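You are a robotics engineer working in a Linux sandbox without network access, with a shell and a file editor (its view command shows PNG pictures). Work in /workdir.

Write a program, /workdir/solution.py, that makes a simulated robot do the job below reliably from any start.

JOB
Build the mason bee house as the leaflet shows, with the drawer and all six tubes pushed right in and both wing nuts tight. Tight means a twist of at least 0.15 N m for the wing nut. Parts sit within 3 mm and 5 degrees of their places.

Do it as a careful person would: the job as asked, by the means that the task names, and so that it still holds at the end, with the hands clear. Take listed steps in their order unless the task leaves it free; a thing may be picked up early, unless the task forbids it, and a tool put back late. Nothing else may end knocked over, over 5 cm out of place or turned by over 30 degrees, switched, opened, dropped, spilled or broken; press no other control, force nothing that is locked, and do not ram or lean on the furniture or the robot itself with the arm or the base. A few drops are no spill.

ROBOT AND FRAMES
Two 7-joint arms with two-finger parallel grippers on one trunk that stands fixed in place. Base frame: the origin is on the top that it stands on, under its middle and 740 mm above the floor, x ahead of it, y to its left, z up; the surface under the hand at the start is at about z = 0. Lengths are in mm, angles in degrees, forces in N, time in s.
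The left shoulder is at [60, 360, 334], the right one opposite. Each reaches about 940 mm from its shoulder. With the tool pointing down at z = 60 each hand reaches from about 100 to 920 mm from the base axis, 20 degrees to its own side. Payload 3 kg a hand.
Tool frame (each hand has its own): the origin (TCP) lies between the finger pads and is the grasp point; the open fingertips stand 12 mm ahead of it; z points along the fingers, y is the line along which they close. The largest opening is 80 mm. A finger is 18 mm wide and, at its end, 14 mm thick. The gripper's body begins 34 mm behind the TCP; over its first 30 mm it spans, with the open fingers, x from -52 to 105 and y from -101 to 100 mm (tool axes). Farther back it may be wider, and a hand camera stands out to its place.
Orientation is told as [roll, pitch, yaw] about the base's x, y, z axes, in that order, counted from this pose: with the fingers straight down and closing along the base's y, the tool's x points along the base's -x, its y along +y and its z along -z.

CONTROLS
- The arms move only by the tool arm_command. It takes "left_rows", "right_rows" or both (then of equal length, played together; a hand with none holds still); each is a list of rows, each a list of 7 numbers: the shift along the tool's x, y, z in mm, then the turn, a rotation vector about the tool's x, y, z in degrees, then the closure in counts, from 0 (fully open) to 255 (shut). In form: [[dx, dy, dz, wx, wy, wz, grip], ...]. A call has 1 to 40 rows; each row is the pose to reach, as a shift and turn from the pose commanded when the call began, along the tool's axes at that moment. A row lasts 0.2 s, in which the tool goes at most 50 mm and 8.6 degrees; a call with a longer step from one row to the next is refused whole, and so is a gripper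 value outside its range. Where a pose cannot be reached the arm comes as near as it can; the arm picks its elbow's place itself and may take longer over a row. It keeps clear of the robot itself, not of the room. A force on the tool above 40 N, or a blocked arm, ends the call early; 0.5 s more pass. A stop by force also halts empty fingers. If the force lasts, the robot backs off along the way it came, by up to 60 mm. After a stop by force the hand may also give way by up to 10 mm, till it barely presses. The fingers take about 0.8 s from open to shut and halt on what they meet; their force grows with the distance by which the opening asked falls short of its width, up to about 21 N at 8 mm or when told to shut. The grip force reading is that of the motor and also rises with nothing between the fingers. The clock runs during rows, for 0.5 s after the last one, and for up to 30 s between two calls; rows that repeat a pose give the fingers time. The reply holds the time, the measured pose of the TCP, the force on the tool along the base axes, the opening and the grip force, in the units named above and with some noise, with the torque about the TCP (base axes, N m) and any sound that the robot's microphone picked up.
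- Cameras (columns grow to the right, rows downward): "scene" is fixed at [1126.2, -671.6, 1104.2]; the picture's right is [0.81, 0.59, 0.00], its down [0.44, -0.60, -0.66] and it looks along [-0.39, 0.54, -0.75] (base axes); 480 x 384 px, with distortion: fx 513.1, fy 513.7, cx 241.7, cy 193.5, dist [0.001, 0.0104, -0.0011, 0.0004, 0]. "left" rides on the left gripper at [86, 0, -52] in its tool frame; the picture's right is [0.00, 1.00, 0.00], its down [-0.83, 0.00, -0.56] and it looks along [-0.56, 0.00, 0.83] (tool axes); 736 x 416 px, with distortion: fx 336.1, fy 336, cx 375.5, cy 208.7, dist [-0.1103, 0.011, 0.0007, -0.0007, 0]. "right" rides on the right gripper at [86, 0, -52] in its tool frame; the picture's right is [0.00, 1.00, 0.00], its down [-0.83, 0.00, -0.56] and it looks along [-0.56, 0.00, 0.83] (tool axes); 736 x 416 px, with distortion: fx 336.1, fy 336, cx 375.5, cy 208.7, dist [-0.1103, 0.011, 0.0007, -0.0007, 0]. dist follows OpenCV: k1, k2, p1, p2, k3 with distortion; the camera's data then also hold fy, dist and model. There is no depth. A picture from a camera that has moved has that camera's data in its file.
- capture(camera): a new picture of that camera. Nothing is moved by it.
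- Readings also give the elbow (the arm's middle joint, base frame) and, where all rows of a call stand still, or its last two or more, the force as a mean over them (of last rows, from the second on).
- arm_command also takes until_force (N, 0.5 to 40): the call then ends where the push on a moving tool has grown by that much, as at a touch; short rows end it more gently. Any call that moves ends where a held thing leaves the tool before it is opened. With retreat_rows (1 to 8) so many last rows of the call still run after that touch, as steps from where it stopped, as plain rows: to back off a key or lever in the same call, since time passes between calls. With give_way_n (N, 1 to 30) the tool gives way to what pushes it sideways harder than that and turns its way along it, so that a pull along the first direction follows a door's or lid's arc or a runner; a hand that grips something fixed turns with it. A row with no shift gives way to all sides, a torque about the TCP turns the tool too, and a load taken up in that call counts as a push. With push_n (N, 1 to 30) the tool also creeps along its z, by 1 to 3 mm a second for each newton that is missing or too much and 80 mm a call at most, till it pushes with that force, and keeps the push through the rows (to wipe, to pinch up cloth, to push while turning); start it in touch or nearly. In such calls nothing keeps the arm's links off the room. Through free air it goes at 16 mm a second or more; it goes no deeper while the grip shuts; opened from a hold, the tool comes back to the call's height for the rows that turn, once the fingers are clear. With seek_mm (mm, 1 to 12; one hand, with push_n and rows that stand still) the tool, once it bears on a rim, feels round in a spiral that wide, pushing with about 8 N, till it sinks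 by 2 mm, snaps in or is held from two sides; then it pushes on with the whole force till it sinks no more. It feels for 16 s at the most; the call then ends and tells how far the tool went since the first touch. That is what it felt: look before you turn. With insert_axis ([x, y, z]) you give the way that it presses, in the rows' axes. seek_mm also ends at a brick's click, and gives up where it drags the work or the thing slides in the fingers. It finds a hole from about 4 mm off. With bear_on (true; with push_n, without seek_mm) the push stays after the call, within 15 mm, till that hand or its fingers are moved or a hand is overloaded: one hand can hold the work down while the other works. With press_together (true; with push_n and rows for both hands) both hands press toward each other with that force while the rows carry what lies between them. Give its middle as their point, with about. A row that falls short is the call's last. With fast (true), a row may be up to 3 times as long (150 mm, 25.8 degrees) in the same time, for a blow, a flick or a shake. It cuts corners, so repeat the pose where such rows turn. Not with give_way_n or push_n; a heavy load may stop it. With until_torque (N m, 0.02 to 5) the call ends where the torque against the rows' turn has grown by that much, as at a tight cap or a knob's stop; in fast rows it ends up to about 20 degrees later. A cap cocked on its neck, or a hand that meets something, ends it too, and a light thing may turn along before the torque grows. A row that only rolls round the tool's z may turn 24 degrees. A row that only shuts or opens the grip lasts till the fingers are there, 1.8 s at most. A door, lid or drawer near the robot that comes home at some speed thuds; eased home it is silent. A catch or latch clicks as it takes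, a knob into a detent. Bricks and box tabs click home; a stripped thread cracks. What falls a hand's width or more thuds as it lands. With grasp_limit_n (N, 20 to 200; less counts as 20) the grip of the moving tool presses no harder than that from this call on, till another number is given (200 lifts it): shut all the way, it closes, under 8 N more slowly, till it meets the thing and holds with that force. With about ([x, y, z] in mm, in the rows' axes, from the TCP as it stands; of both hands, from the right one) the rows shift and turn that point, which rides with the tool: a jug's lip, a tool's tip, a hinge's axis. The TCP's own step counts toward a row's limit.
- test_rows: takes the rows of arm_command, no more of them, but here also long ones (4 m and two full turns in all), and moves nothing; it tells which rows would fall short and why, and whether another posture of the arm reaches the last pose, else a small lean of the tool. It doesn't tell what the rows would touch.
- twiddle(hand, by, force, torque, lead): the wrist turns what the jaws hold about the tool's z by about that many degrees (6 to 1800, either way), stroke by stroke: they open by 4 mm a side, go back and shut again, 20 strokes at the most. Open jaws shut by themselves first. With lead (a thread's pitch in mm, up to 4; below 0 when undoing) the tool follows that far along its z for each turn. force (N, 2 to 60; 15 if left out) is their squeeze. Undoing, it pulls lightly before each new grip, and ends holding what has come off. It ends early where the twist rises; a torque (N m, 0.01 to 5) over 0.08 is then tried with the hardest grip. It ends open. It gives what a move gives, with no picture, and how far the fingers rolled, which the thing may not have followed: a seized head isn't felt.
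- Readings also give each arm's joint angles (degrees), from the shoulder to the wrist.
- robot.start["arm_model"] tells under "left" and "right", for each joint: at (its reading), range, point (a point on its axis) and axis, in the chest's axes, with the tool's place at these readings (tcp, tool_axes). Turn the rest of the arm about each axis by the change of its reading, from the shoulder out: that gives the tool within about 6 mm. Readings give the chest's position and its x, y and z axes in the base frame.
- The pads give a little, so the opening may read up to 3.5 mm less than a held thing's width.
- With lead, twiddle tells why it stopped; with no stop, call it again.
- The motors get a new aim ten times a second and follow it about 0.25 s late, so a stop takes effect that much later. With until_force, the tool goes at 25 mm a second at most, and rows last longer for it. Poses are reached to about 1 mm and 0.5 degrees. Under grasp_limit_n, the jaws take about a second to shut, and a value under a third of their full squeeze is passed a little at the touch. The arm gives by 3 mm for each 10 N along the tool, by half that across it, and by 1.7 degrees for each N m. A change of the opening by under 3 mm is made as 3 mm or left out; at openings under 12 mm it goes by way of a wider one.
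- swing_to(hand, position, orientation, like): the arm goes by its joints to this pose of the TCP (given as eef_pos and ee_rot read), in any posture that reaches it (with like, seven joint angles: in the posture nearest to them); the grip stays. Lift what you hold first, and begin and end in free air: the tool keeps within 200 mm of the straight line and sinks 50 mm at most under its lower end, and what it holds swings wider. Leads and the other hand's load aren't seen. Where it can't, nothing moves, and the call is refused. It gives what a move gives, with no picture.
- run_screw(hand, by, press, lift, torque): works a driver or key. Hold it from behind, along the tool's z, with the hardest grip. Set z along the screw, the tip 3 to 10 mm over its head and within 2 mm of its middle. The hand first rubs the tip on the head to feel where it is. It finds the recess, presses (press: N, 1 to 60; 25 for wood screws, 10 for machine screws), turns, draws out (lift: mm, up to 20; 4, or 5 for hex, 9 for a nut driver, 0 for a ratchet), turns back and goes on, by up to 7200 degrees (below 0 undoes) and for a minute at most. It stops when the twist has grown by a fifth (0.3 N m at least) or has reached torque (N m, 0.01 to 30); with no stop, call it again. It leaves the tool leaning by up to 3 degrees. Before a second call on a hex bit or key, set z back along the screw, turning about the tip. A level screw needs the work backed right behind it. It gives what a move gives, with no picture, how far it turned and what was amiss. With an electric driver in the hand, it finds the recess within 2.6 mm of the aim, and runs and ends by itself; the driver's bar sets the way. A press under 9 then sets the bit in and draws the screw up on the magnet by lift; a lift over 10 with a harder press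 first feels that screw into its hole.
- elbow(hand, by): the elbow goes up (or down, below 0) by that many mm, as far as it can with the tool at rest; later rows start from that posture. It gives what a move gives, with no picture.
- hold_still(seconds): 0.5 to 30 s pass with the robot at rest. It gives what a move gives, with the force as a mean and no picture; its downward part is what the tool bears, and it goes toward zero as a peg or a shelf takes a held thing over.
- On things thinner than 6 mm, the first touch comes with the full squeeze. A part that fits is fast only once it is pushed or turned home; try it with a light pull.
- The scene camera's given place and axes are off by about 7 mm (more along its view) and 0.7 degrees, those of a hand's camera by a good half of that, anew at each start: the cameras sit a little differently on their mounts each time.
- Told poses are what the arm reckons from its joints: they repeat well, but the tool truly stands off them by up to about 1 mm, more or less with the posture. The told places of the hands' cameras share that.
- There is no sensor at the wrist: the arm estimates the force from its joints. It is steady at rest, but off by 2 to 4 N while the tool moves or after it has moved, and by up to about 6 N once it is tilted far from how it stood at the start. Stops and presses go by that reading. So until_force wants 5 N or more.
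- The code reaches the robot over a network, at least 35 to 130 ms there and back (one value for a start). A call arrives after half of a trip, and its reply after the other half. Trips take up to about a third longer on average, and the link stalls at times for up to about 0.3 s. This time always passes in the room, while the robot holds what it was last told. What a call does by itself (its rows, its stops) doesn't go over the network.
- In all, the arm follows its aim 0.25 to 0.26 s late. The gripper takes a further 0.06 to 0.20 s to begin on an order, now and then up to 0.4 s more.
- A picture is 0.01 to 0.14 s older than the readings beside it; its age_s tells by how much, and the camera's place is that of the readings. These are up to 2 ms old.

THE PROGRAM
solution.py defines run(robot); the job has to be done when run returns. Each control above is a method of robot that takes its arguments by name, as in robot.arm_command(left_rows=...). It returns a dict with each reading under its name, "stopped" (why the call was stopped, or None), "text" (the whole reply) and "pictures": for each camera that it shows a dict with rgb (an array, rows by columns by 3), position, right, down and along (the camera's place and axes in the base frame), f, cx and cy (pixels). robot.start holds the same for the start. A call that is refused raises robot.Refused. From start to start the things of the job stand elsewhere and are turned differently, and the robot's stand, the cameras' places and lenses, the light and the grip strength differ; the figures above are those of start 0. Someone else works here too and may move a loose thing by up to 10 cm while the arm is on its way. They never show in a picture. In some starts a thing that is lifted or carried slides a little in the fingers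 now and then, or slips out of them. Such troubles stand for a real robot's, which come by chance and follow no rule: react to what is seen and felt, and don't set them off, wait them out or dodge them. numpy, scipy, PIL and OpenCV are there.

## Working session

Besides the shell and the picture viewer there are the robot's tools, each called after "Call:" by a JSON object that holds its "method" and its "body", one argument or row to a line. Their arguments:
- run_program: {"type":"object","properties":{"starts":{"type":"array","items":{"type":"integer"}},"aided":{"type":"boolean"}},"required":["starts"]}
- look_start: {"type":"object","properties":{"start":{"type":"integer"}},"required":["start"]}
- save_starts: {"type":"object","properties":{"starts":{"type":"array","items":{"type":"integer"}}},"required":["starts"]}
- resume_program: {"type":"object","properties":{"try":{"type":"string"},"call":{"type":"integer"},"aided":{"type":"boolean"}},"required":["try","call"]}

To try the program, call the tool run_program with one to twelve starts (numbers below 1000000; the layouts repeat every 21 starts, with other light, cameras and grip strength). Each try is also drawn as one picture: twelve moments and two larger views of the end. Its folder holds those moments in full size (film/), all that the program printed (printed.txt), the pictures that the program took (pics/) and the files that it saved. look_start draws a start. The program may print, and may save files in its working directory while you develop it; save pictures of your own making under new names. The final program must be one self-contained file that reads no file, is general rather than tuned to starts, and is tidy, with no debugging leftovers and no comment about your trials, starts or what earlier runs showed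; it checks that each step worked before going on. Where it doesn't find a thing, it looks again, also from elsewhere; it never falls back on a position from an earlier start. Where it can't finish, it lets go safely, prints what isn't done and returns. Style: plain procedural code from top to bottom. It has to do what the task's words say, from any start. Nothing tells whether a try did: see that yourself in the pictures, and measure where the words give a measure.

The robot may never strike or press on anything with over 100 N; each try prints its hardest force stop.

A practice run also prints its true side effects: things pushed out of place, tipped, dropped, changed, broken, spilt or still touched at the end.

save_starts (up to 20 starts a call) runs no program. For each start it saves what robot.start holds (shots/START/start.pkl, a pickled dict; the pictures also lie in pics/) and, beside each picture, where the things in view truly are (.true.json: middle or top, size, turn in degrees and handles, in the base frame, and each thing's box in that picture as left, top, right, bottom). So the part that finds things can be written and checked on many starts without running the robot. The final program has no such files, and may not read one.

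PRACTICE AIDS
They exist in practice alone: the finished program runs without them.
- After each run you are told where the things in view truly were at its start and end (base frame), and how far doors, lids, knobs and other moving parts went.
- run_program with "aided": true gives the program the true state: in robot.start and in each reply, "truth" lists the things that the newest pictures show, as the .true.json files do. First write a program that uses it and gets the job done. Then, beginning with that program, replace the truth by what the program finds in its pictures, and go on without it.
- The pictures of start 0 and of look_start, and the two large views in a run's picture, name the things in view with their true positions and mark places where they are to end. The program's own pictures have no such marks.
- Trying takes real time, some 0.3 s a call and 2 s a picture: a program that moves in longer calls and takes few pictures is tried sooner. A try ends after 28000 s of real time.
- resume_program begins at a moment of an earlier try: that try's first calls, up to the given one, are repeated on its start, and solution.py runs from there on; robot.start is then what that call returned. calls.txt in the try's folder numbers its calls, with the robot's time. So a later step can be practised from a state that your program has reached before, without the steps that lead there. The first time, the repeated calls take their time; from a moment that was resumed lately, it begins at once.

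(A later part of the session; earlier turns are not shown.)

View /tmp/a.png

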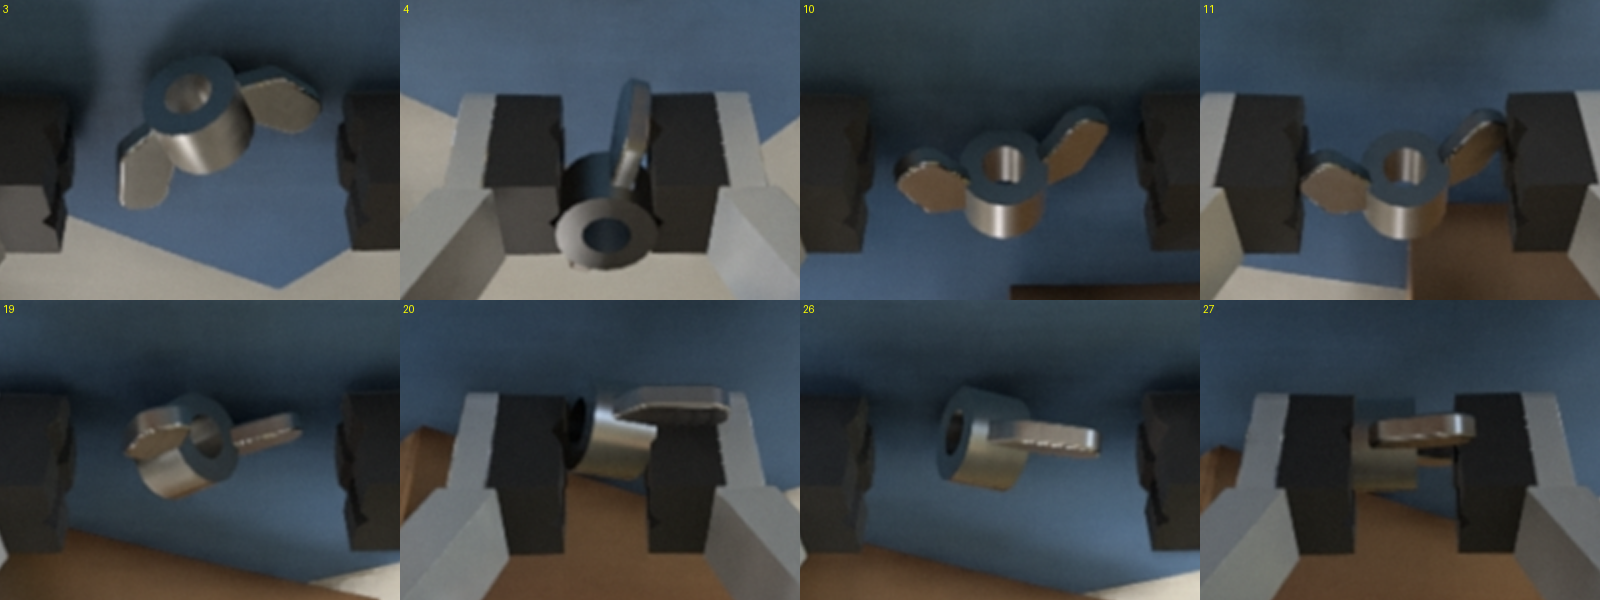

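```bash
cd /workdir && wc -l src/*.py dev/*.py && cat src/a_base.py src/b_arm.py
```

```text
   225 src/a_base.py
   280 src/b_arm.py
   196 src/c_eye.py
   273 src/d_find.py
   287 src/e_plan.py
   155 src/f_look.py
   152 src/g_hand.py
   170 src/h_nuts.py
    77 dev/base0.py
     3 dev/crops.py
    90 dev/dims.py
    10 dev/dims2.py
    70 dev/hooks.py
    46 dev/lib.py
    24 dev/m3.py
    33 dev/m4.py
    15 dev/o_nut.py
    14 dev/o_nut2.py
    12 dev/o_nut3.py
    11 dev/o_nutcrops.py
    17 dev/o_pads.py
    20 dev/o_plan.py
    15 dev/o_plan2.py
    25 dev/o_why.py
    11 dev/sheet.py
    18 dev/t1.py
    18 dev/t2.py
    11 dev/t3.py
    26 dev/t4.py
    15 dev/t5.py
     7 dev/t6.py
    19 dev/t7.py
    24 dev/t8.py
    11 dev/t_survey.py
    19 dev/truth.py
    66 dev/vis0.py
     6 dev/zoom.py
  2471 total
"""Builds the mason bee house: drawer, nest block, six tubes, bird guard, roof and two wing nuts.

Things are found in the hand cameras' pictures by fitting edge models of them. Lengths are in mm,
angles in degrees, and poses are 4 x 4 matrices in the base frame unless said otherwise.
"""
import cv2
import numpy as np
from scipy.spatial.transform import Rotation

HANDS = ("left", "right")
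TUBES = tuple(f"tube {i}" for i in range(1, 7))
NUTS = ("nut 1", "nut 2")
BOARDS = ("tube board", "roof board")

ROBOT = {}      # the robot, its arm models and its newest readings
GRIP = {}       # hand -> closure last asked for
MOUNT = {}      # hand -> correction of its camera's pose on the gripper
WHITE = {}      # hand -> the tint in which its camera shows the table
PLACE = {}      # thing -> its pose, as last seen
HELD = {}       # hand -> (thing, its pose in the tool frame)
TAKEN = {}      # hand -> the pose from which it took its load, and the opening it came with
FITTED = {}     # part that is built in -> its pose in the shell's frame
HOLDING = set()     # the hands that hold the house still


# ---------------------------------------------------------------- poses

def shift(x, y, z):
    pose = np.eye(4)
    pose[:3, 3] = x, y, z
    return pose


def turn(x, y, z):
    """The turn by a rotation vector."""
    pose = np.eye(4)
    pose[:3, :3] = cv2.Rodrigues(np.radians(np.array([x, y, z], float)))[0]
    return pose


def flat(x, y, z, yaw):
    return shift(x, y, z) @ turn(0, 0, yaw)


def inverse(pose):
    back = np.eye(4)
    back[:3, :3] = pose[:3, :3].T
    back[:3, 3] = -pose[:3, 3] @ pose[:3, :3]
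    return back


def apply(pose, points):
    return np.asarray(points, float) @ pose[:3, :3].T + pose[:3, 3]


def turn_of(pose):
    return np.degrees(cv2.Rodrigues(np.ascontiguousarray(pose[:3, :3]))[0].ravel())


def yaw_of(pose):
    return np.degrees(np.arctan2(pose[1, 0], pose[0, 0]))


def lean_of(pose):
    return np.degrees(np.arccos(np.clip(pose[2, 2], -1, 1)))


def wrap(angle):
    return (angle + 180) % 360 - 180


def apart(a, b):
    """Distance and angle between two poses."""
    step = inverse(a) @ b
    return np.linalg.norm(step[:3, 3]), np.linalg.norm(turn_of(step))


def between(a, b, share):
    step = inverse(a) @ b
    return a @ shift(*step[:3, 3] * share) @ turn(*turn_of(step) * share)


def raised(pose, by):
    return shift(0, 0, by) @ pose


DOWN = turn(0, 180, 0)


def aimed(heading, lean):
    """The tool's turn with its camera on the heading's side and the fingers leaning that way from straight down."""
    return turn(0, 0, heading + 180) @ turn(0, lean, 0) @ DOWN


# ---------------------------------------------------------------- the things' shapes
# Each stands on z = 0 with its front toward -y. A box is (x0, x1, y0, y1, z0, z1), a ring is
# (middle, axis, radius), a rod is (middle, axis, radius, half length, radii of bores), and a plate is (outline, half thickness).

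def mirrored(boxes):
    return boxes + [(-b[1], -b[0], *b[2:]) for b in boxes]


def in_boxes(points, boxes):
    return ((points[:, None] > boxes[:, :, 0]) & (points[:, None] < boxes[:, :, 1])).all(2).any(1)


def box_edges(boxes, step):
    """Points on the edges of a body made of boxes, and the edges' directions."""
    points, ways = [np.zeros((0, 3))], [np.zeros((0, 3))]
    for box in boxes:
        for axis in range(3):
            u, v = (axis + 1) % 3, (axis + 2) % 3
            length = box[axis, 1] - box[axis, 0] - 2
            count = int(length // step)
            for corner in np.ndindex(2, 2):
                edge = np.zeros((count, 3))
                edge[:, axis] = box[axis, 0] + 1 + (np.arange(count) + 0.5) * length / max(count, 1)
                edge[:, u], edge[:, v] = box[u, corner[0]], box[v, corner[1]]
                solid = sum(in_boxes(edge + a * np.eye(3)[u] + b * np.eye(3)[v], boxes).astype(int)
                            for a in (-0.2, 0.2) for b in (-0.2, 0.2))
                points.append(edge[solid % 2 == 1])
                ways.append(np.tile(np.eye(3)[axis], (len(points[-1]), 1)))
    return np.vstack(points), np.vstack(ways)


def ring_edges(middle, axis, radius, count=16):
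    angle = np.arange(count) * 2 * np.pi / count
    u, v = np.eye(3)[(axis + 1) % 3], np.eye(3)[(axis + 2) % 3]
    out = np.outer(np.cos(angle), u) + np.outer(np.sin(angle), v)
    return np.array(middle) + radius * out, np.cross(np.eye(3)[axis], out)


def line_edges(corners, step):
    corners = np.array(corners, float)
    points, ways = [], []
    for a, b in zip(corners, corners[1:]):
        length = np.linalg.norm(b - a)
        count = max(1, int(length // step))
        points.append(a + np.outer((np.arange(count) + 0.5) / count, b - a))
        ways.append(np.tile((b - a) / length, (count, 1)))
    return np.vstack(points), np.vstack(ways)


def skin(boxes, step):
    """Points all over the faces of boxes."""
    points = []
    for box in np.array(boxes, float).reshape(-1, 3, 2):
        grid = np.meshgrid(*[np.linspace(a, b, int(np.ceil((b - a) / step)) + 1) for a, b in box])
        grid = np.stack(grid, -1).reshape(-1, 3)
        points.append(grid[((grid == box[:, 0]) | (grid == box[:, 1])).any(1)])
    return np.vstack(points)


def shape(boxes=(), rings=(), rods=(), lines=(), plates=(), bulk=(), step=4):
    """Boxes, rings, rods, lines and plates give a thing's edges; boxes and bulk are what takes up room."""
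    boxes = np.array(boxes, float).reshape(-1, 3, 2)
    solid = np.vstack([boxes, np.array(bulk, float).reshape(-1, 3, 2)])
    edges = [box_edges(boxes, step)] + [ring_edges(*r) for r in rings] + [line_edges(c, step) for c in lines]
    low, high = solid[:, :, 0].min(0), solid[:, :, 1].max(0)
    return {"boxes": boxes, "solid": solid, "rods": rods, "plates": [(*line_edges(c, step), half) for c, half in plates],
            "low": low, "high": high, "middle": (low + high) / 2,
            "points": np.vstack([e[0] for e in edges]), "ways": np.vstack([e[1] for e in edges]),
            "skin": skin(solid, 15)}


HOLES = [(x, -50, z) for z in (18, 48) for x in (-34, 0, 34)]
WING = [(6.5, 0, 2.4), (12, 0, 3.8), (16, 0, 11), (16.7, 0, 13.4), (15.4, 0, 16), (12.8, 0, 17), (10.3, 0, 15.6),
        (6.2, 0, 9.5)]
PAD = [((9, 49.15, -5), (9, 49.15, 8)), ((9, 42.5, 9.25), (9, 48, 9.25)),
       ((6, 47.4, -6.5), (-5, 47.4, -6.5)), ((-6.75, 42, -6.5), (-6.75, 46.5, -6.5))]
SHAPES = {
    "pads": shape(lines=[np.multiply(line, (1, side, 1)) for line in PAD for side in (-1, 1)],
                  bulk=[(-9, 9, -49, 49, -7, 9)], step=0.6),
    "shell": shape(
        boxes=[(-75, 75, 70.5, 82.5, 0, 135), (-61.2, 61.2, -82.5, 70.5, 0, 11.5), (-61.2, 61.2, -82.5, 70.5, 40, 47.5),
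               (-61.2, 61.2, -38, -32.2, 47.5, 52.5)]
        + mirrored([(67.2, 75, -82.5, 70.5, 0, 135), (61.2, 67.2, -82.5, 70.5, 0, 47.5),
                    (61.2, 67.2, -82.5, -75.5, 47.5, 135), (61.2, 67.2, -68, 70.5, 47.5, 135)]),
        bulk=mirrored([(65, 71, -9, -3, 135, 156)])),
    "drawer": shape(
        boxes=[(-59.7, 59.7, -30, -23, 0, 25.6), (-59.7, 59.7, 43.2, 48.4, 0, 23.8), (-54.6, 54.6, -23, 43.2, 0, 4),
               (-7, 7, -48.5, -30, 6.5, 19.5)] + mirrored([(54.6, 59.7, -23, 43.2, 0, 23.8)]), step=3),
    "block": shape(boxes=[(-59.8, 59.8, -50, 50, 0, 66), (-8.9, 8.9, -34.3, 34.3, 66, 83.2)],
                   rings=[(hole, 1, 6.85) for hole in HOLES], step=3),
    "tube": shape(rods=[((0, 0, 0), 1, 6.5, 60, ())], bulk=[(-6.5, 6.5, -60, 60, -6.5, 6.5)]),
    "guard": shape(boxes=[(-66, 66, -3, 3, 0, 9), (-66, 66, -3, 3, 78, 87)] + mirrored([(57, 66, -3, 3, 9, 78)]), step=3),
    "roof": shape(boxes=[(-90, 90, -95, 95, 0, 10), (-10, 10, -95, 95, 10, 25.5)],
                  rings=[((x, 0, 10), 2, 4) for x in (-68, 68)]),
    "nut": shape(rods=[((0, 0, 4.6), 2, 6.8, 4.6, (3.2,))],
                 plates=[(WING, 1.7), ([(-x, y, z) for x, y, z in WING[::-1]], 1.7)],
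                 bulk=[(-7, 7, -7, 7, 0, 9.2), (-16.7, 16.7, -2, 2, 3, 17)], step=1.2),
    "stud": shape(rods=[((0, 0, 5), 2, 3, 5, ())], bulk=[(-3, 3, -3, 3, 0, 10)], step=1),
    "stand": shape(bulk=mirrored([(33, 57, -11, 11, 0, 18)])),
    "rack": shape(bulk=[(-96, 96, y - 4, y + 4, 8, 22) for y in (-128, -48)]),
    "tube board": shape(boxes=[(-105, 105, -155, 155, 0, 7.5)], step=6),
    "roof board": shape(boxes=[(-120, 120, -160, 160, 0, 7.5)], step=6),
    "leaflet": shape(lines=[[(-200, 0, z), (200, 0, z)] for z in (0, 99, 190)]
                     + [[(68, 0, 14), (132, 0, 14), (132, 0, 85), (68, 0, 85), (68, 0, 14)]],
                     bulk=[(-212, 212, 0, 60, 0, 302)], step=6),
}


def kind_of(name):
    return name.rstrip("0123456789 ")


def shape_of(name):
    return SHAPES[kind_of(name)]


def middle_of(name):
    return apply(PLACE[name], shape_of(name)["middle"])


def finger_boxes(gap):
    """The two fingers in the tool frame, as steps from the tips to the gripper's body."""
    steps = [(9, 0, 13.5, -6, 12), (10, 0, 19, -13, -6), (10, 5, 24, -20, -13), (11, 6, 28, -34, -20)]
    boxes = [(-w, w, gap / 2 + a, gap / 2 + b, z0, z1) for w, a, b, z0, z1 in steps]
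    return np.array(boxes + [(b[0], b[1], -b[3], -b[2], b[4], b[5]) for b in boxes], float).reshape(-1, 3, 2)


HAND_SKIN = np.vstack([
    skin([(-19, 19, -102, 102, -108, -34), (-55, -19, -18, 18, -84, -44), (-25, 25, -98, 98, -152, -112)], 11),
    apply(shift(92, 0, -65) @ turn(0, -34, 0), skin([(-14, 14, -15, 15, -13, 13)], 10)),
    line_edges([(25, 0, -88), (80, 0, -68)], 8)[0]])


# ---------------------------------------------------------------- reach and clearance

def tool_of(hand):
    now = ROBOT["now"]
    pose = shift(*now[hand + "_eef_pos"])
    pose[:3, :3] = Rotation.from_euler("xyz", now[hand + "_ee_rot"], degrees=True).as_matrix()
    return pose @ DOWN


def joints_of(hand):
    return np.array(ROBOT["now"][hand + "_joint angles"])


def gap_of(hand):
    return ROBOT["now"][hand + "_finger_gap"]


def read_arm(start, hand):
    model = start["arm_model"][hand]
    chest = shift(*start["chest position"])
    chest[:3, :3] = np.array(start["chest axes"]).T
    tool = shift(*model["tcp"])
    tool[:3, :3] = Rotation.from_matrix(np.array(model["tool_axes"]).T).as_matrix()
    axes = np.array(model["axis"]) @ chest[:3, :3].T
    return {"at": np.array(model["at"]), "range": np.array(model["range"]), "tool": chest @ tool,
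            "points": apply(chest, model["point"]), "axes": axes / np.linalg.norm(axes, axis=1)[:, None]}


def forward(hand, joints):
    """The tool's pose, and a point and the axis of each joint."""
    arm = ROBOT[hand]
    spin, move = np.eye(3), np.zeros(3)
    points, axes = np.zeros((7, 3)), np.zeros((7, 3))
    for i, angle in enumerate(np.radians(joints - arm["at"])):
        points[i], axes[i] = spin @ arm["points"][i] + move, spin @ arm["axes"][i]
        spin = spin @ cv2.Rodrigues(arm["axes"][i] * angle)[0]
        move = points[i] - spin @ arm["points"][i]
    pose = shift(*move)
    pose[:3, :3] = spin
    return pose @ arm["tool"], points, axes


def first_guess(hand, pose):
    """The start's posture, with the shoulder and the last joint turned toward the pose."""
    arm = ROBOT[hand]
    joints = arm["at"].copy()
    have, want = arm["tool"][:3, 3] - arm["points"][0], apply(pose, (0, 0, -200)) - arm["points"][0]
    joints[0] += arm["axes"][0][2] * wrap(np.degrees(np.arctan2(want[1], want[0]) - np.arctan2(have[1], have[0])))
    tool, _, axes = forward(hand, joints)
    step = inverse(tool) @ pose
    twist = np.degrees(np.arctan2(step[1, 0] - step[0, 1], step[0, 0] + step[1, 1]))
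    joints[6] += twist * np.sign(axes[6] @ tool[:3, 2])
    return joints


def solve(hand, pose, seed=None, spare=5):
    """Joint angles that reach the pose and keep off their limits, or None. With a seed, those next to it."""
    limits = ROBOT[hand]["range"] + [spare, -spare]
    limits[3] = 30 + 2 * spare, limits[3, 1] + 0.7 * spare
    joints = first_guess(hand, pose) if seed is None else seed.copy()
    for round_ in range(40):
        if seed is None:
            joints[6] = limits[6].mean() + wrap(joints[6] - limits[6].mean())
        tool, points, axes = forward(hand, joints)
        error = np.r_[(pose[:3, 3] - tool[:3, 3]) / 300, np.radians(turn_of(pose @ inverse(tool)))]
        size = np.linalg.norm(error)
        if size < 0.001 and (seed is not None or round_ > 5):
            return joints if ((joints >= limits[:, 0]) & (joints <= limits[:, 1])).all() else None
        if round_ > 16 and size > 0.04:
            break
        slope = np.vstack([np.cross(axes, tool[:3, 3] - points).T / 300, axes.T])
        undo = slope.T @ np.linalg.inv(slope @ slope.T + 0.001 * np.eye(6))
        step = undo @ error * min(1, 0.5 / max(size, 1e-9))
        if seed is None and round_ < 8:
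            wish = np.radians(np.clip(joints, limits[:, 0] + 20, limits[:, 1] - 20) - joints)
            wish[2] -= np.radians(joints[2])
            step += 0.7 * (wish - undo @ (slope @ wish))
        joints = joints + np.degrees(step) * min(1, 0.6 / max(np.abs(step).max(), 1e-9))
    return None


def arm_balls(hand, joints):
    """Balls that cover the wrist and the forearm, and their radii."""
    tool, points, _ = forward(hand, joints)
    head = apply(tool, [(0, 0, -140), (0, 0, -190), (0, 0, -235)])
    link = [(head[2] + points[4]) / 2] + [points[4] + (points[3] - points[4]) * s for s in np.linspace(0, 1, 7)]
    return np.vstack([head, link]), np.array([50, 52, 55, 62] + [78] * 7, float)


def body_balls(hand, joints):
    """Balls that cover a whole arm with its hand, and their radii."""
    tool, points, _ = forward(hand, joints)
    balls, radii = arm_balls(hand, joints)
    palm = apply(tool, [(0, -70, -70), (0, 0, -70), (0, 70, -70), (90, 0, -65), (0, 0, -10)])
    upper = [points[0] + (points[2] - points[0]) * s for s in (0, 0.5, 1)]
    post = [points[0] - (0, 0, down) for down in (100, 200, 300)]
    return np.vstack([balls, palm, upper, post]), np.r_[radii, 55, 58, 55, 28, 45, 105, 85, 85, 80, 75, 85]


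def distances(points, skip=()):
    """How far each point is from the nearest thing that stands about, up to 120 mm."""
    nearest = np.full(len(points), 120.0)
    for name, pose in PLACE.items():
        if name in skip:
            continue
        model = shape_of(name)
        local = apply(inverse(pose), points)
        close = (np.maximum(model["low"] - local, local - model["high"]).max(1) < nearest).nonzero()[0]
        if len(close):
            out = np.maximum(model["solid"][:, :, 0] - local[close, None], local[close, None] - model["solid"][:, :, 1])
            nearest[close] = np.minimum(nearest[close], np.linalg.norm(np.maximum(out, 0), axis=2).min(1))
    return nearest


def hand_room(pose, gap, touch=()):
    """The room round the gripper. The fingers need a third as much, and none from the things named in touch."""
    body, fingers = apply(pose, HAND_SKIN), apply(pose, skin(finger_boxes(gap), 10))
    return min(distances(body).min(), body[:, 2].min(), 3 * distances(fingers, touch).min(), 3 * fingers[:, 2].min())


def arm_room(hand, joints, other_joints):
    """The room between this arm and the things, the table and the other arm."""
    balls, radii = arm_balls(hand, joints)
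    mine, my_radii = body_balls(hand, joints)
    others, their_radii = body_balls(other(hand), other_joints)
    spans = np.linalg.norm(mine[:, None] - others, axis=2) - my_radii[:, None] - their_radii
    return min((np.minimum(distances(balls), balls[:, 2]) - radii).min(), spans.min())


def load_room(name, pose, touch=()):
    return distances(apply(pose, shape_of(name)["skin"]), (name, *touch)).min()


def other(hand):
    return HANDS[1 - HANDS.index(hand)]


def busy(hand):
    return hand in HELD or hand in HOLDING


def passable(hand, poses, gap, touch=(), spare=5, room=3, other_joints=None):
    """Whether the arm can pass through some poses, with so many degrees to spare in its joints."""
    if other_joints is None:
        other_joints = joints_of(other(hand)) if busy(other(hand)) else ROBOT[other(hand)]["parked"]
    if any(hand_room(pose, gap, touch) < room for pose in poses[::-1]):
        return False
    joints = None
    for pose in poses:
        joints = solve(hand, pose, joints, spare)
        if joints is None or arm_room(hand, joints, other_joints) < spare:
            return False
    return True


# ---------------------------------------------------------------- moving

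def order(control, **arguments):
    """Calls a control, keeps its readings, and tells whether it ran to its end. A refusal gives None."""
    try:
        ROBOT["now"] = getattr(ROBOT["robot"], control)(**arguments)
    except ROBOT["robot"].Refused:
        return None
    return not ROBOT["now"]["stopped"]


def play(hand, poses, **options):
    base = tool_of(hand)
    count = 40 if max(apart(base, pose)[1] for pose in poses) < 150 else 18
    for first in range(0, len(poses), count):
        steps = [inverse(base) @ pose for pose in poses[first:first + count]]
        rows = [[*map(float, np.r_[step[:3, 3], turn_of(step)]), GRIP[hand]] for step in steps]
        if not order("arm_command", **{hand + "_rows": rows}, **options):
            return False
        base = base @ steps[-1]
    return True


def eased(count):
    """Shares of a way that begin and end at half speed."""
    steps = np.minimum(np.minimum(np.arange(count) + 1, count - np.arange(count)), 2)
    return np.cumsum(steps) / steps.sum()


def glide(hand, goal, step=30, **options):
    """Goes straight to a pose, by so many mm a row at most."""
    start = tool_of(hand)
    length, angle = apart(start, goal)
    rows = max(length / step, angle / 7)
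    return play(hand, [between(start, goal, s) for s in eased(int(np.ceil(rows)) + (rows > 0.5))], **options)


def settle(hand, goal, step=10):
    """Goes to a pose in free air and takes out what is left of the arm's lag."""
    for _ in range(3):
        length, angle = apart(tool_of(hand), goal)
        if length < 0.2 and angle < 0.15:
            break
        if not glide(hand, goal, step):
            return False
        order("hold_still", seconds=0.5)
    return True


def open_to(hand, gap):
    GRIP[hand] = int(round(255 * (1 - gap / 80)))
    order("arm_command", **{hand + "_rows": [[0, 0, 0, 0, 0, 0, GRIP[hand]]]})


def way_room(hand, stops):
    """The least room along a way given by its joint angles, for the hand, the arm and what is carried."""
    room = 120.0
    for joints in stops:
        tool = forward(hand, joints)[0]
        room = min(room, hand_room(tool, gap_of(hand)), arm_room(hand, joints, joints_of(other(hand))) + 15)
        if hand in HELD:
            name, grasp = HELD[hand]
            points = apply(tool @ grasp, shape_of(name)["skin"])
            room = min(room, distances(points).min(), points[:, 2].min())
    return room


def follow(hand, start, goal, joints):
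    """The joint angles along a straight way, or None if the arm can't follow it."""
    length, angle = apart(start, goal)
    stops = []
    for share in np.linspace(0, 1, int(max(length / 25, angle / 10)) + 2):
        joints = solve(hand, between(start, goal, share), joints, spare=1)
        if joints is None:
            return None
        stops.append(joints)
    return stops


def swing(hand, pose, joints):
    angles = Rotation.from_matrix((pose @ inverse(DOWN))[:3, :3]).as_euler("xyz", degrees=True)
    done = order("swing_to", hand=hand, position=pose[:3, 3].tolist(), orientation=angles.tolist(), like=joints.tolist())
    if done is not None:
        return done
    start = joints_of(hand)
    count = int(np.abs(joints - start).sum() / 6) + 3
    return play(hand, [forward(hand, start + (joints - start) * s)[0] for s in eased(count)]) and glide(hand, pose)


def travel(hand, goal):
    """Takes the hand to a pose by a clear way: straight if it can, else up, across and down."""
    joints = solve(hand, goal, spare=3)
    if joints is None:
        return False
    start, now = tool_of(hand), joints_of(hand)
    need = min(20, way_room(hand, [now]) - 1, way_room(hand, [joints]) - 1)
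    stops = follow(hand, start, goal, now)
    if stops and np.abs(stops[-1] - joints).max() < 12 and way_room(hand, stops) >= need:
        return glide(hand, goal)
    for height in (0, 130, 180, 230, 280, 340, 400):
        first, last = raised(start, max(0, height - start[2, 3])), raised(goal, max(0, height - goal[2, 3]))
        up, down = follow(hand, start, first, now), follow(hand, goal, last, joints)
        if not up or not down or way_room(hand, up + down) < need:
            continue
        count = int(np.abs(down[-1] - up[-1]).max() / 5) + 3
        if way_room(hand, np.linspace(up[-1], down[-1], count)) < 25:
            continue
        return ((first[2, 3] <= start[2, 3] or glide(hand, first)) and swing(hand, last, down[-1])
                and (last[2, 3] <= goal[2, 3] or glide(hand, goal)))
    return False


PARKED = {"left": shift(400, 450, 420) @ DOWN, "right": shift(400, -450, 420) @ DOWN}


def park(hand):
    return apart(tool_of(hand), PARKED[hand])[0] < 10 or travel(hand, PARKED[hand])


def make_way(hand):
    """Parks the other hand, unless it is busy."""
    if not busy(other(hand)):
        park(other(hand))
```

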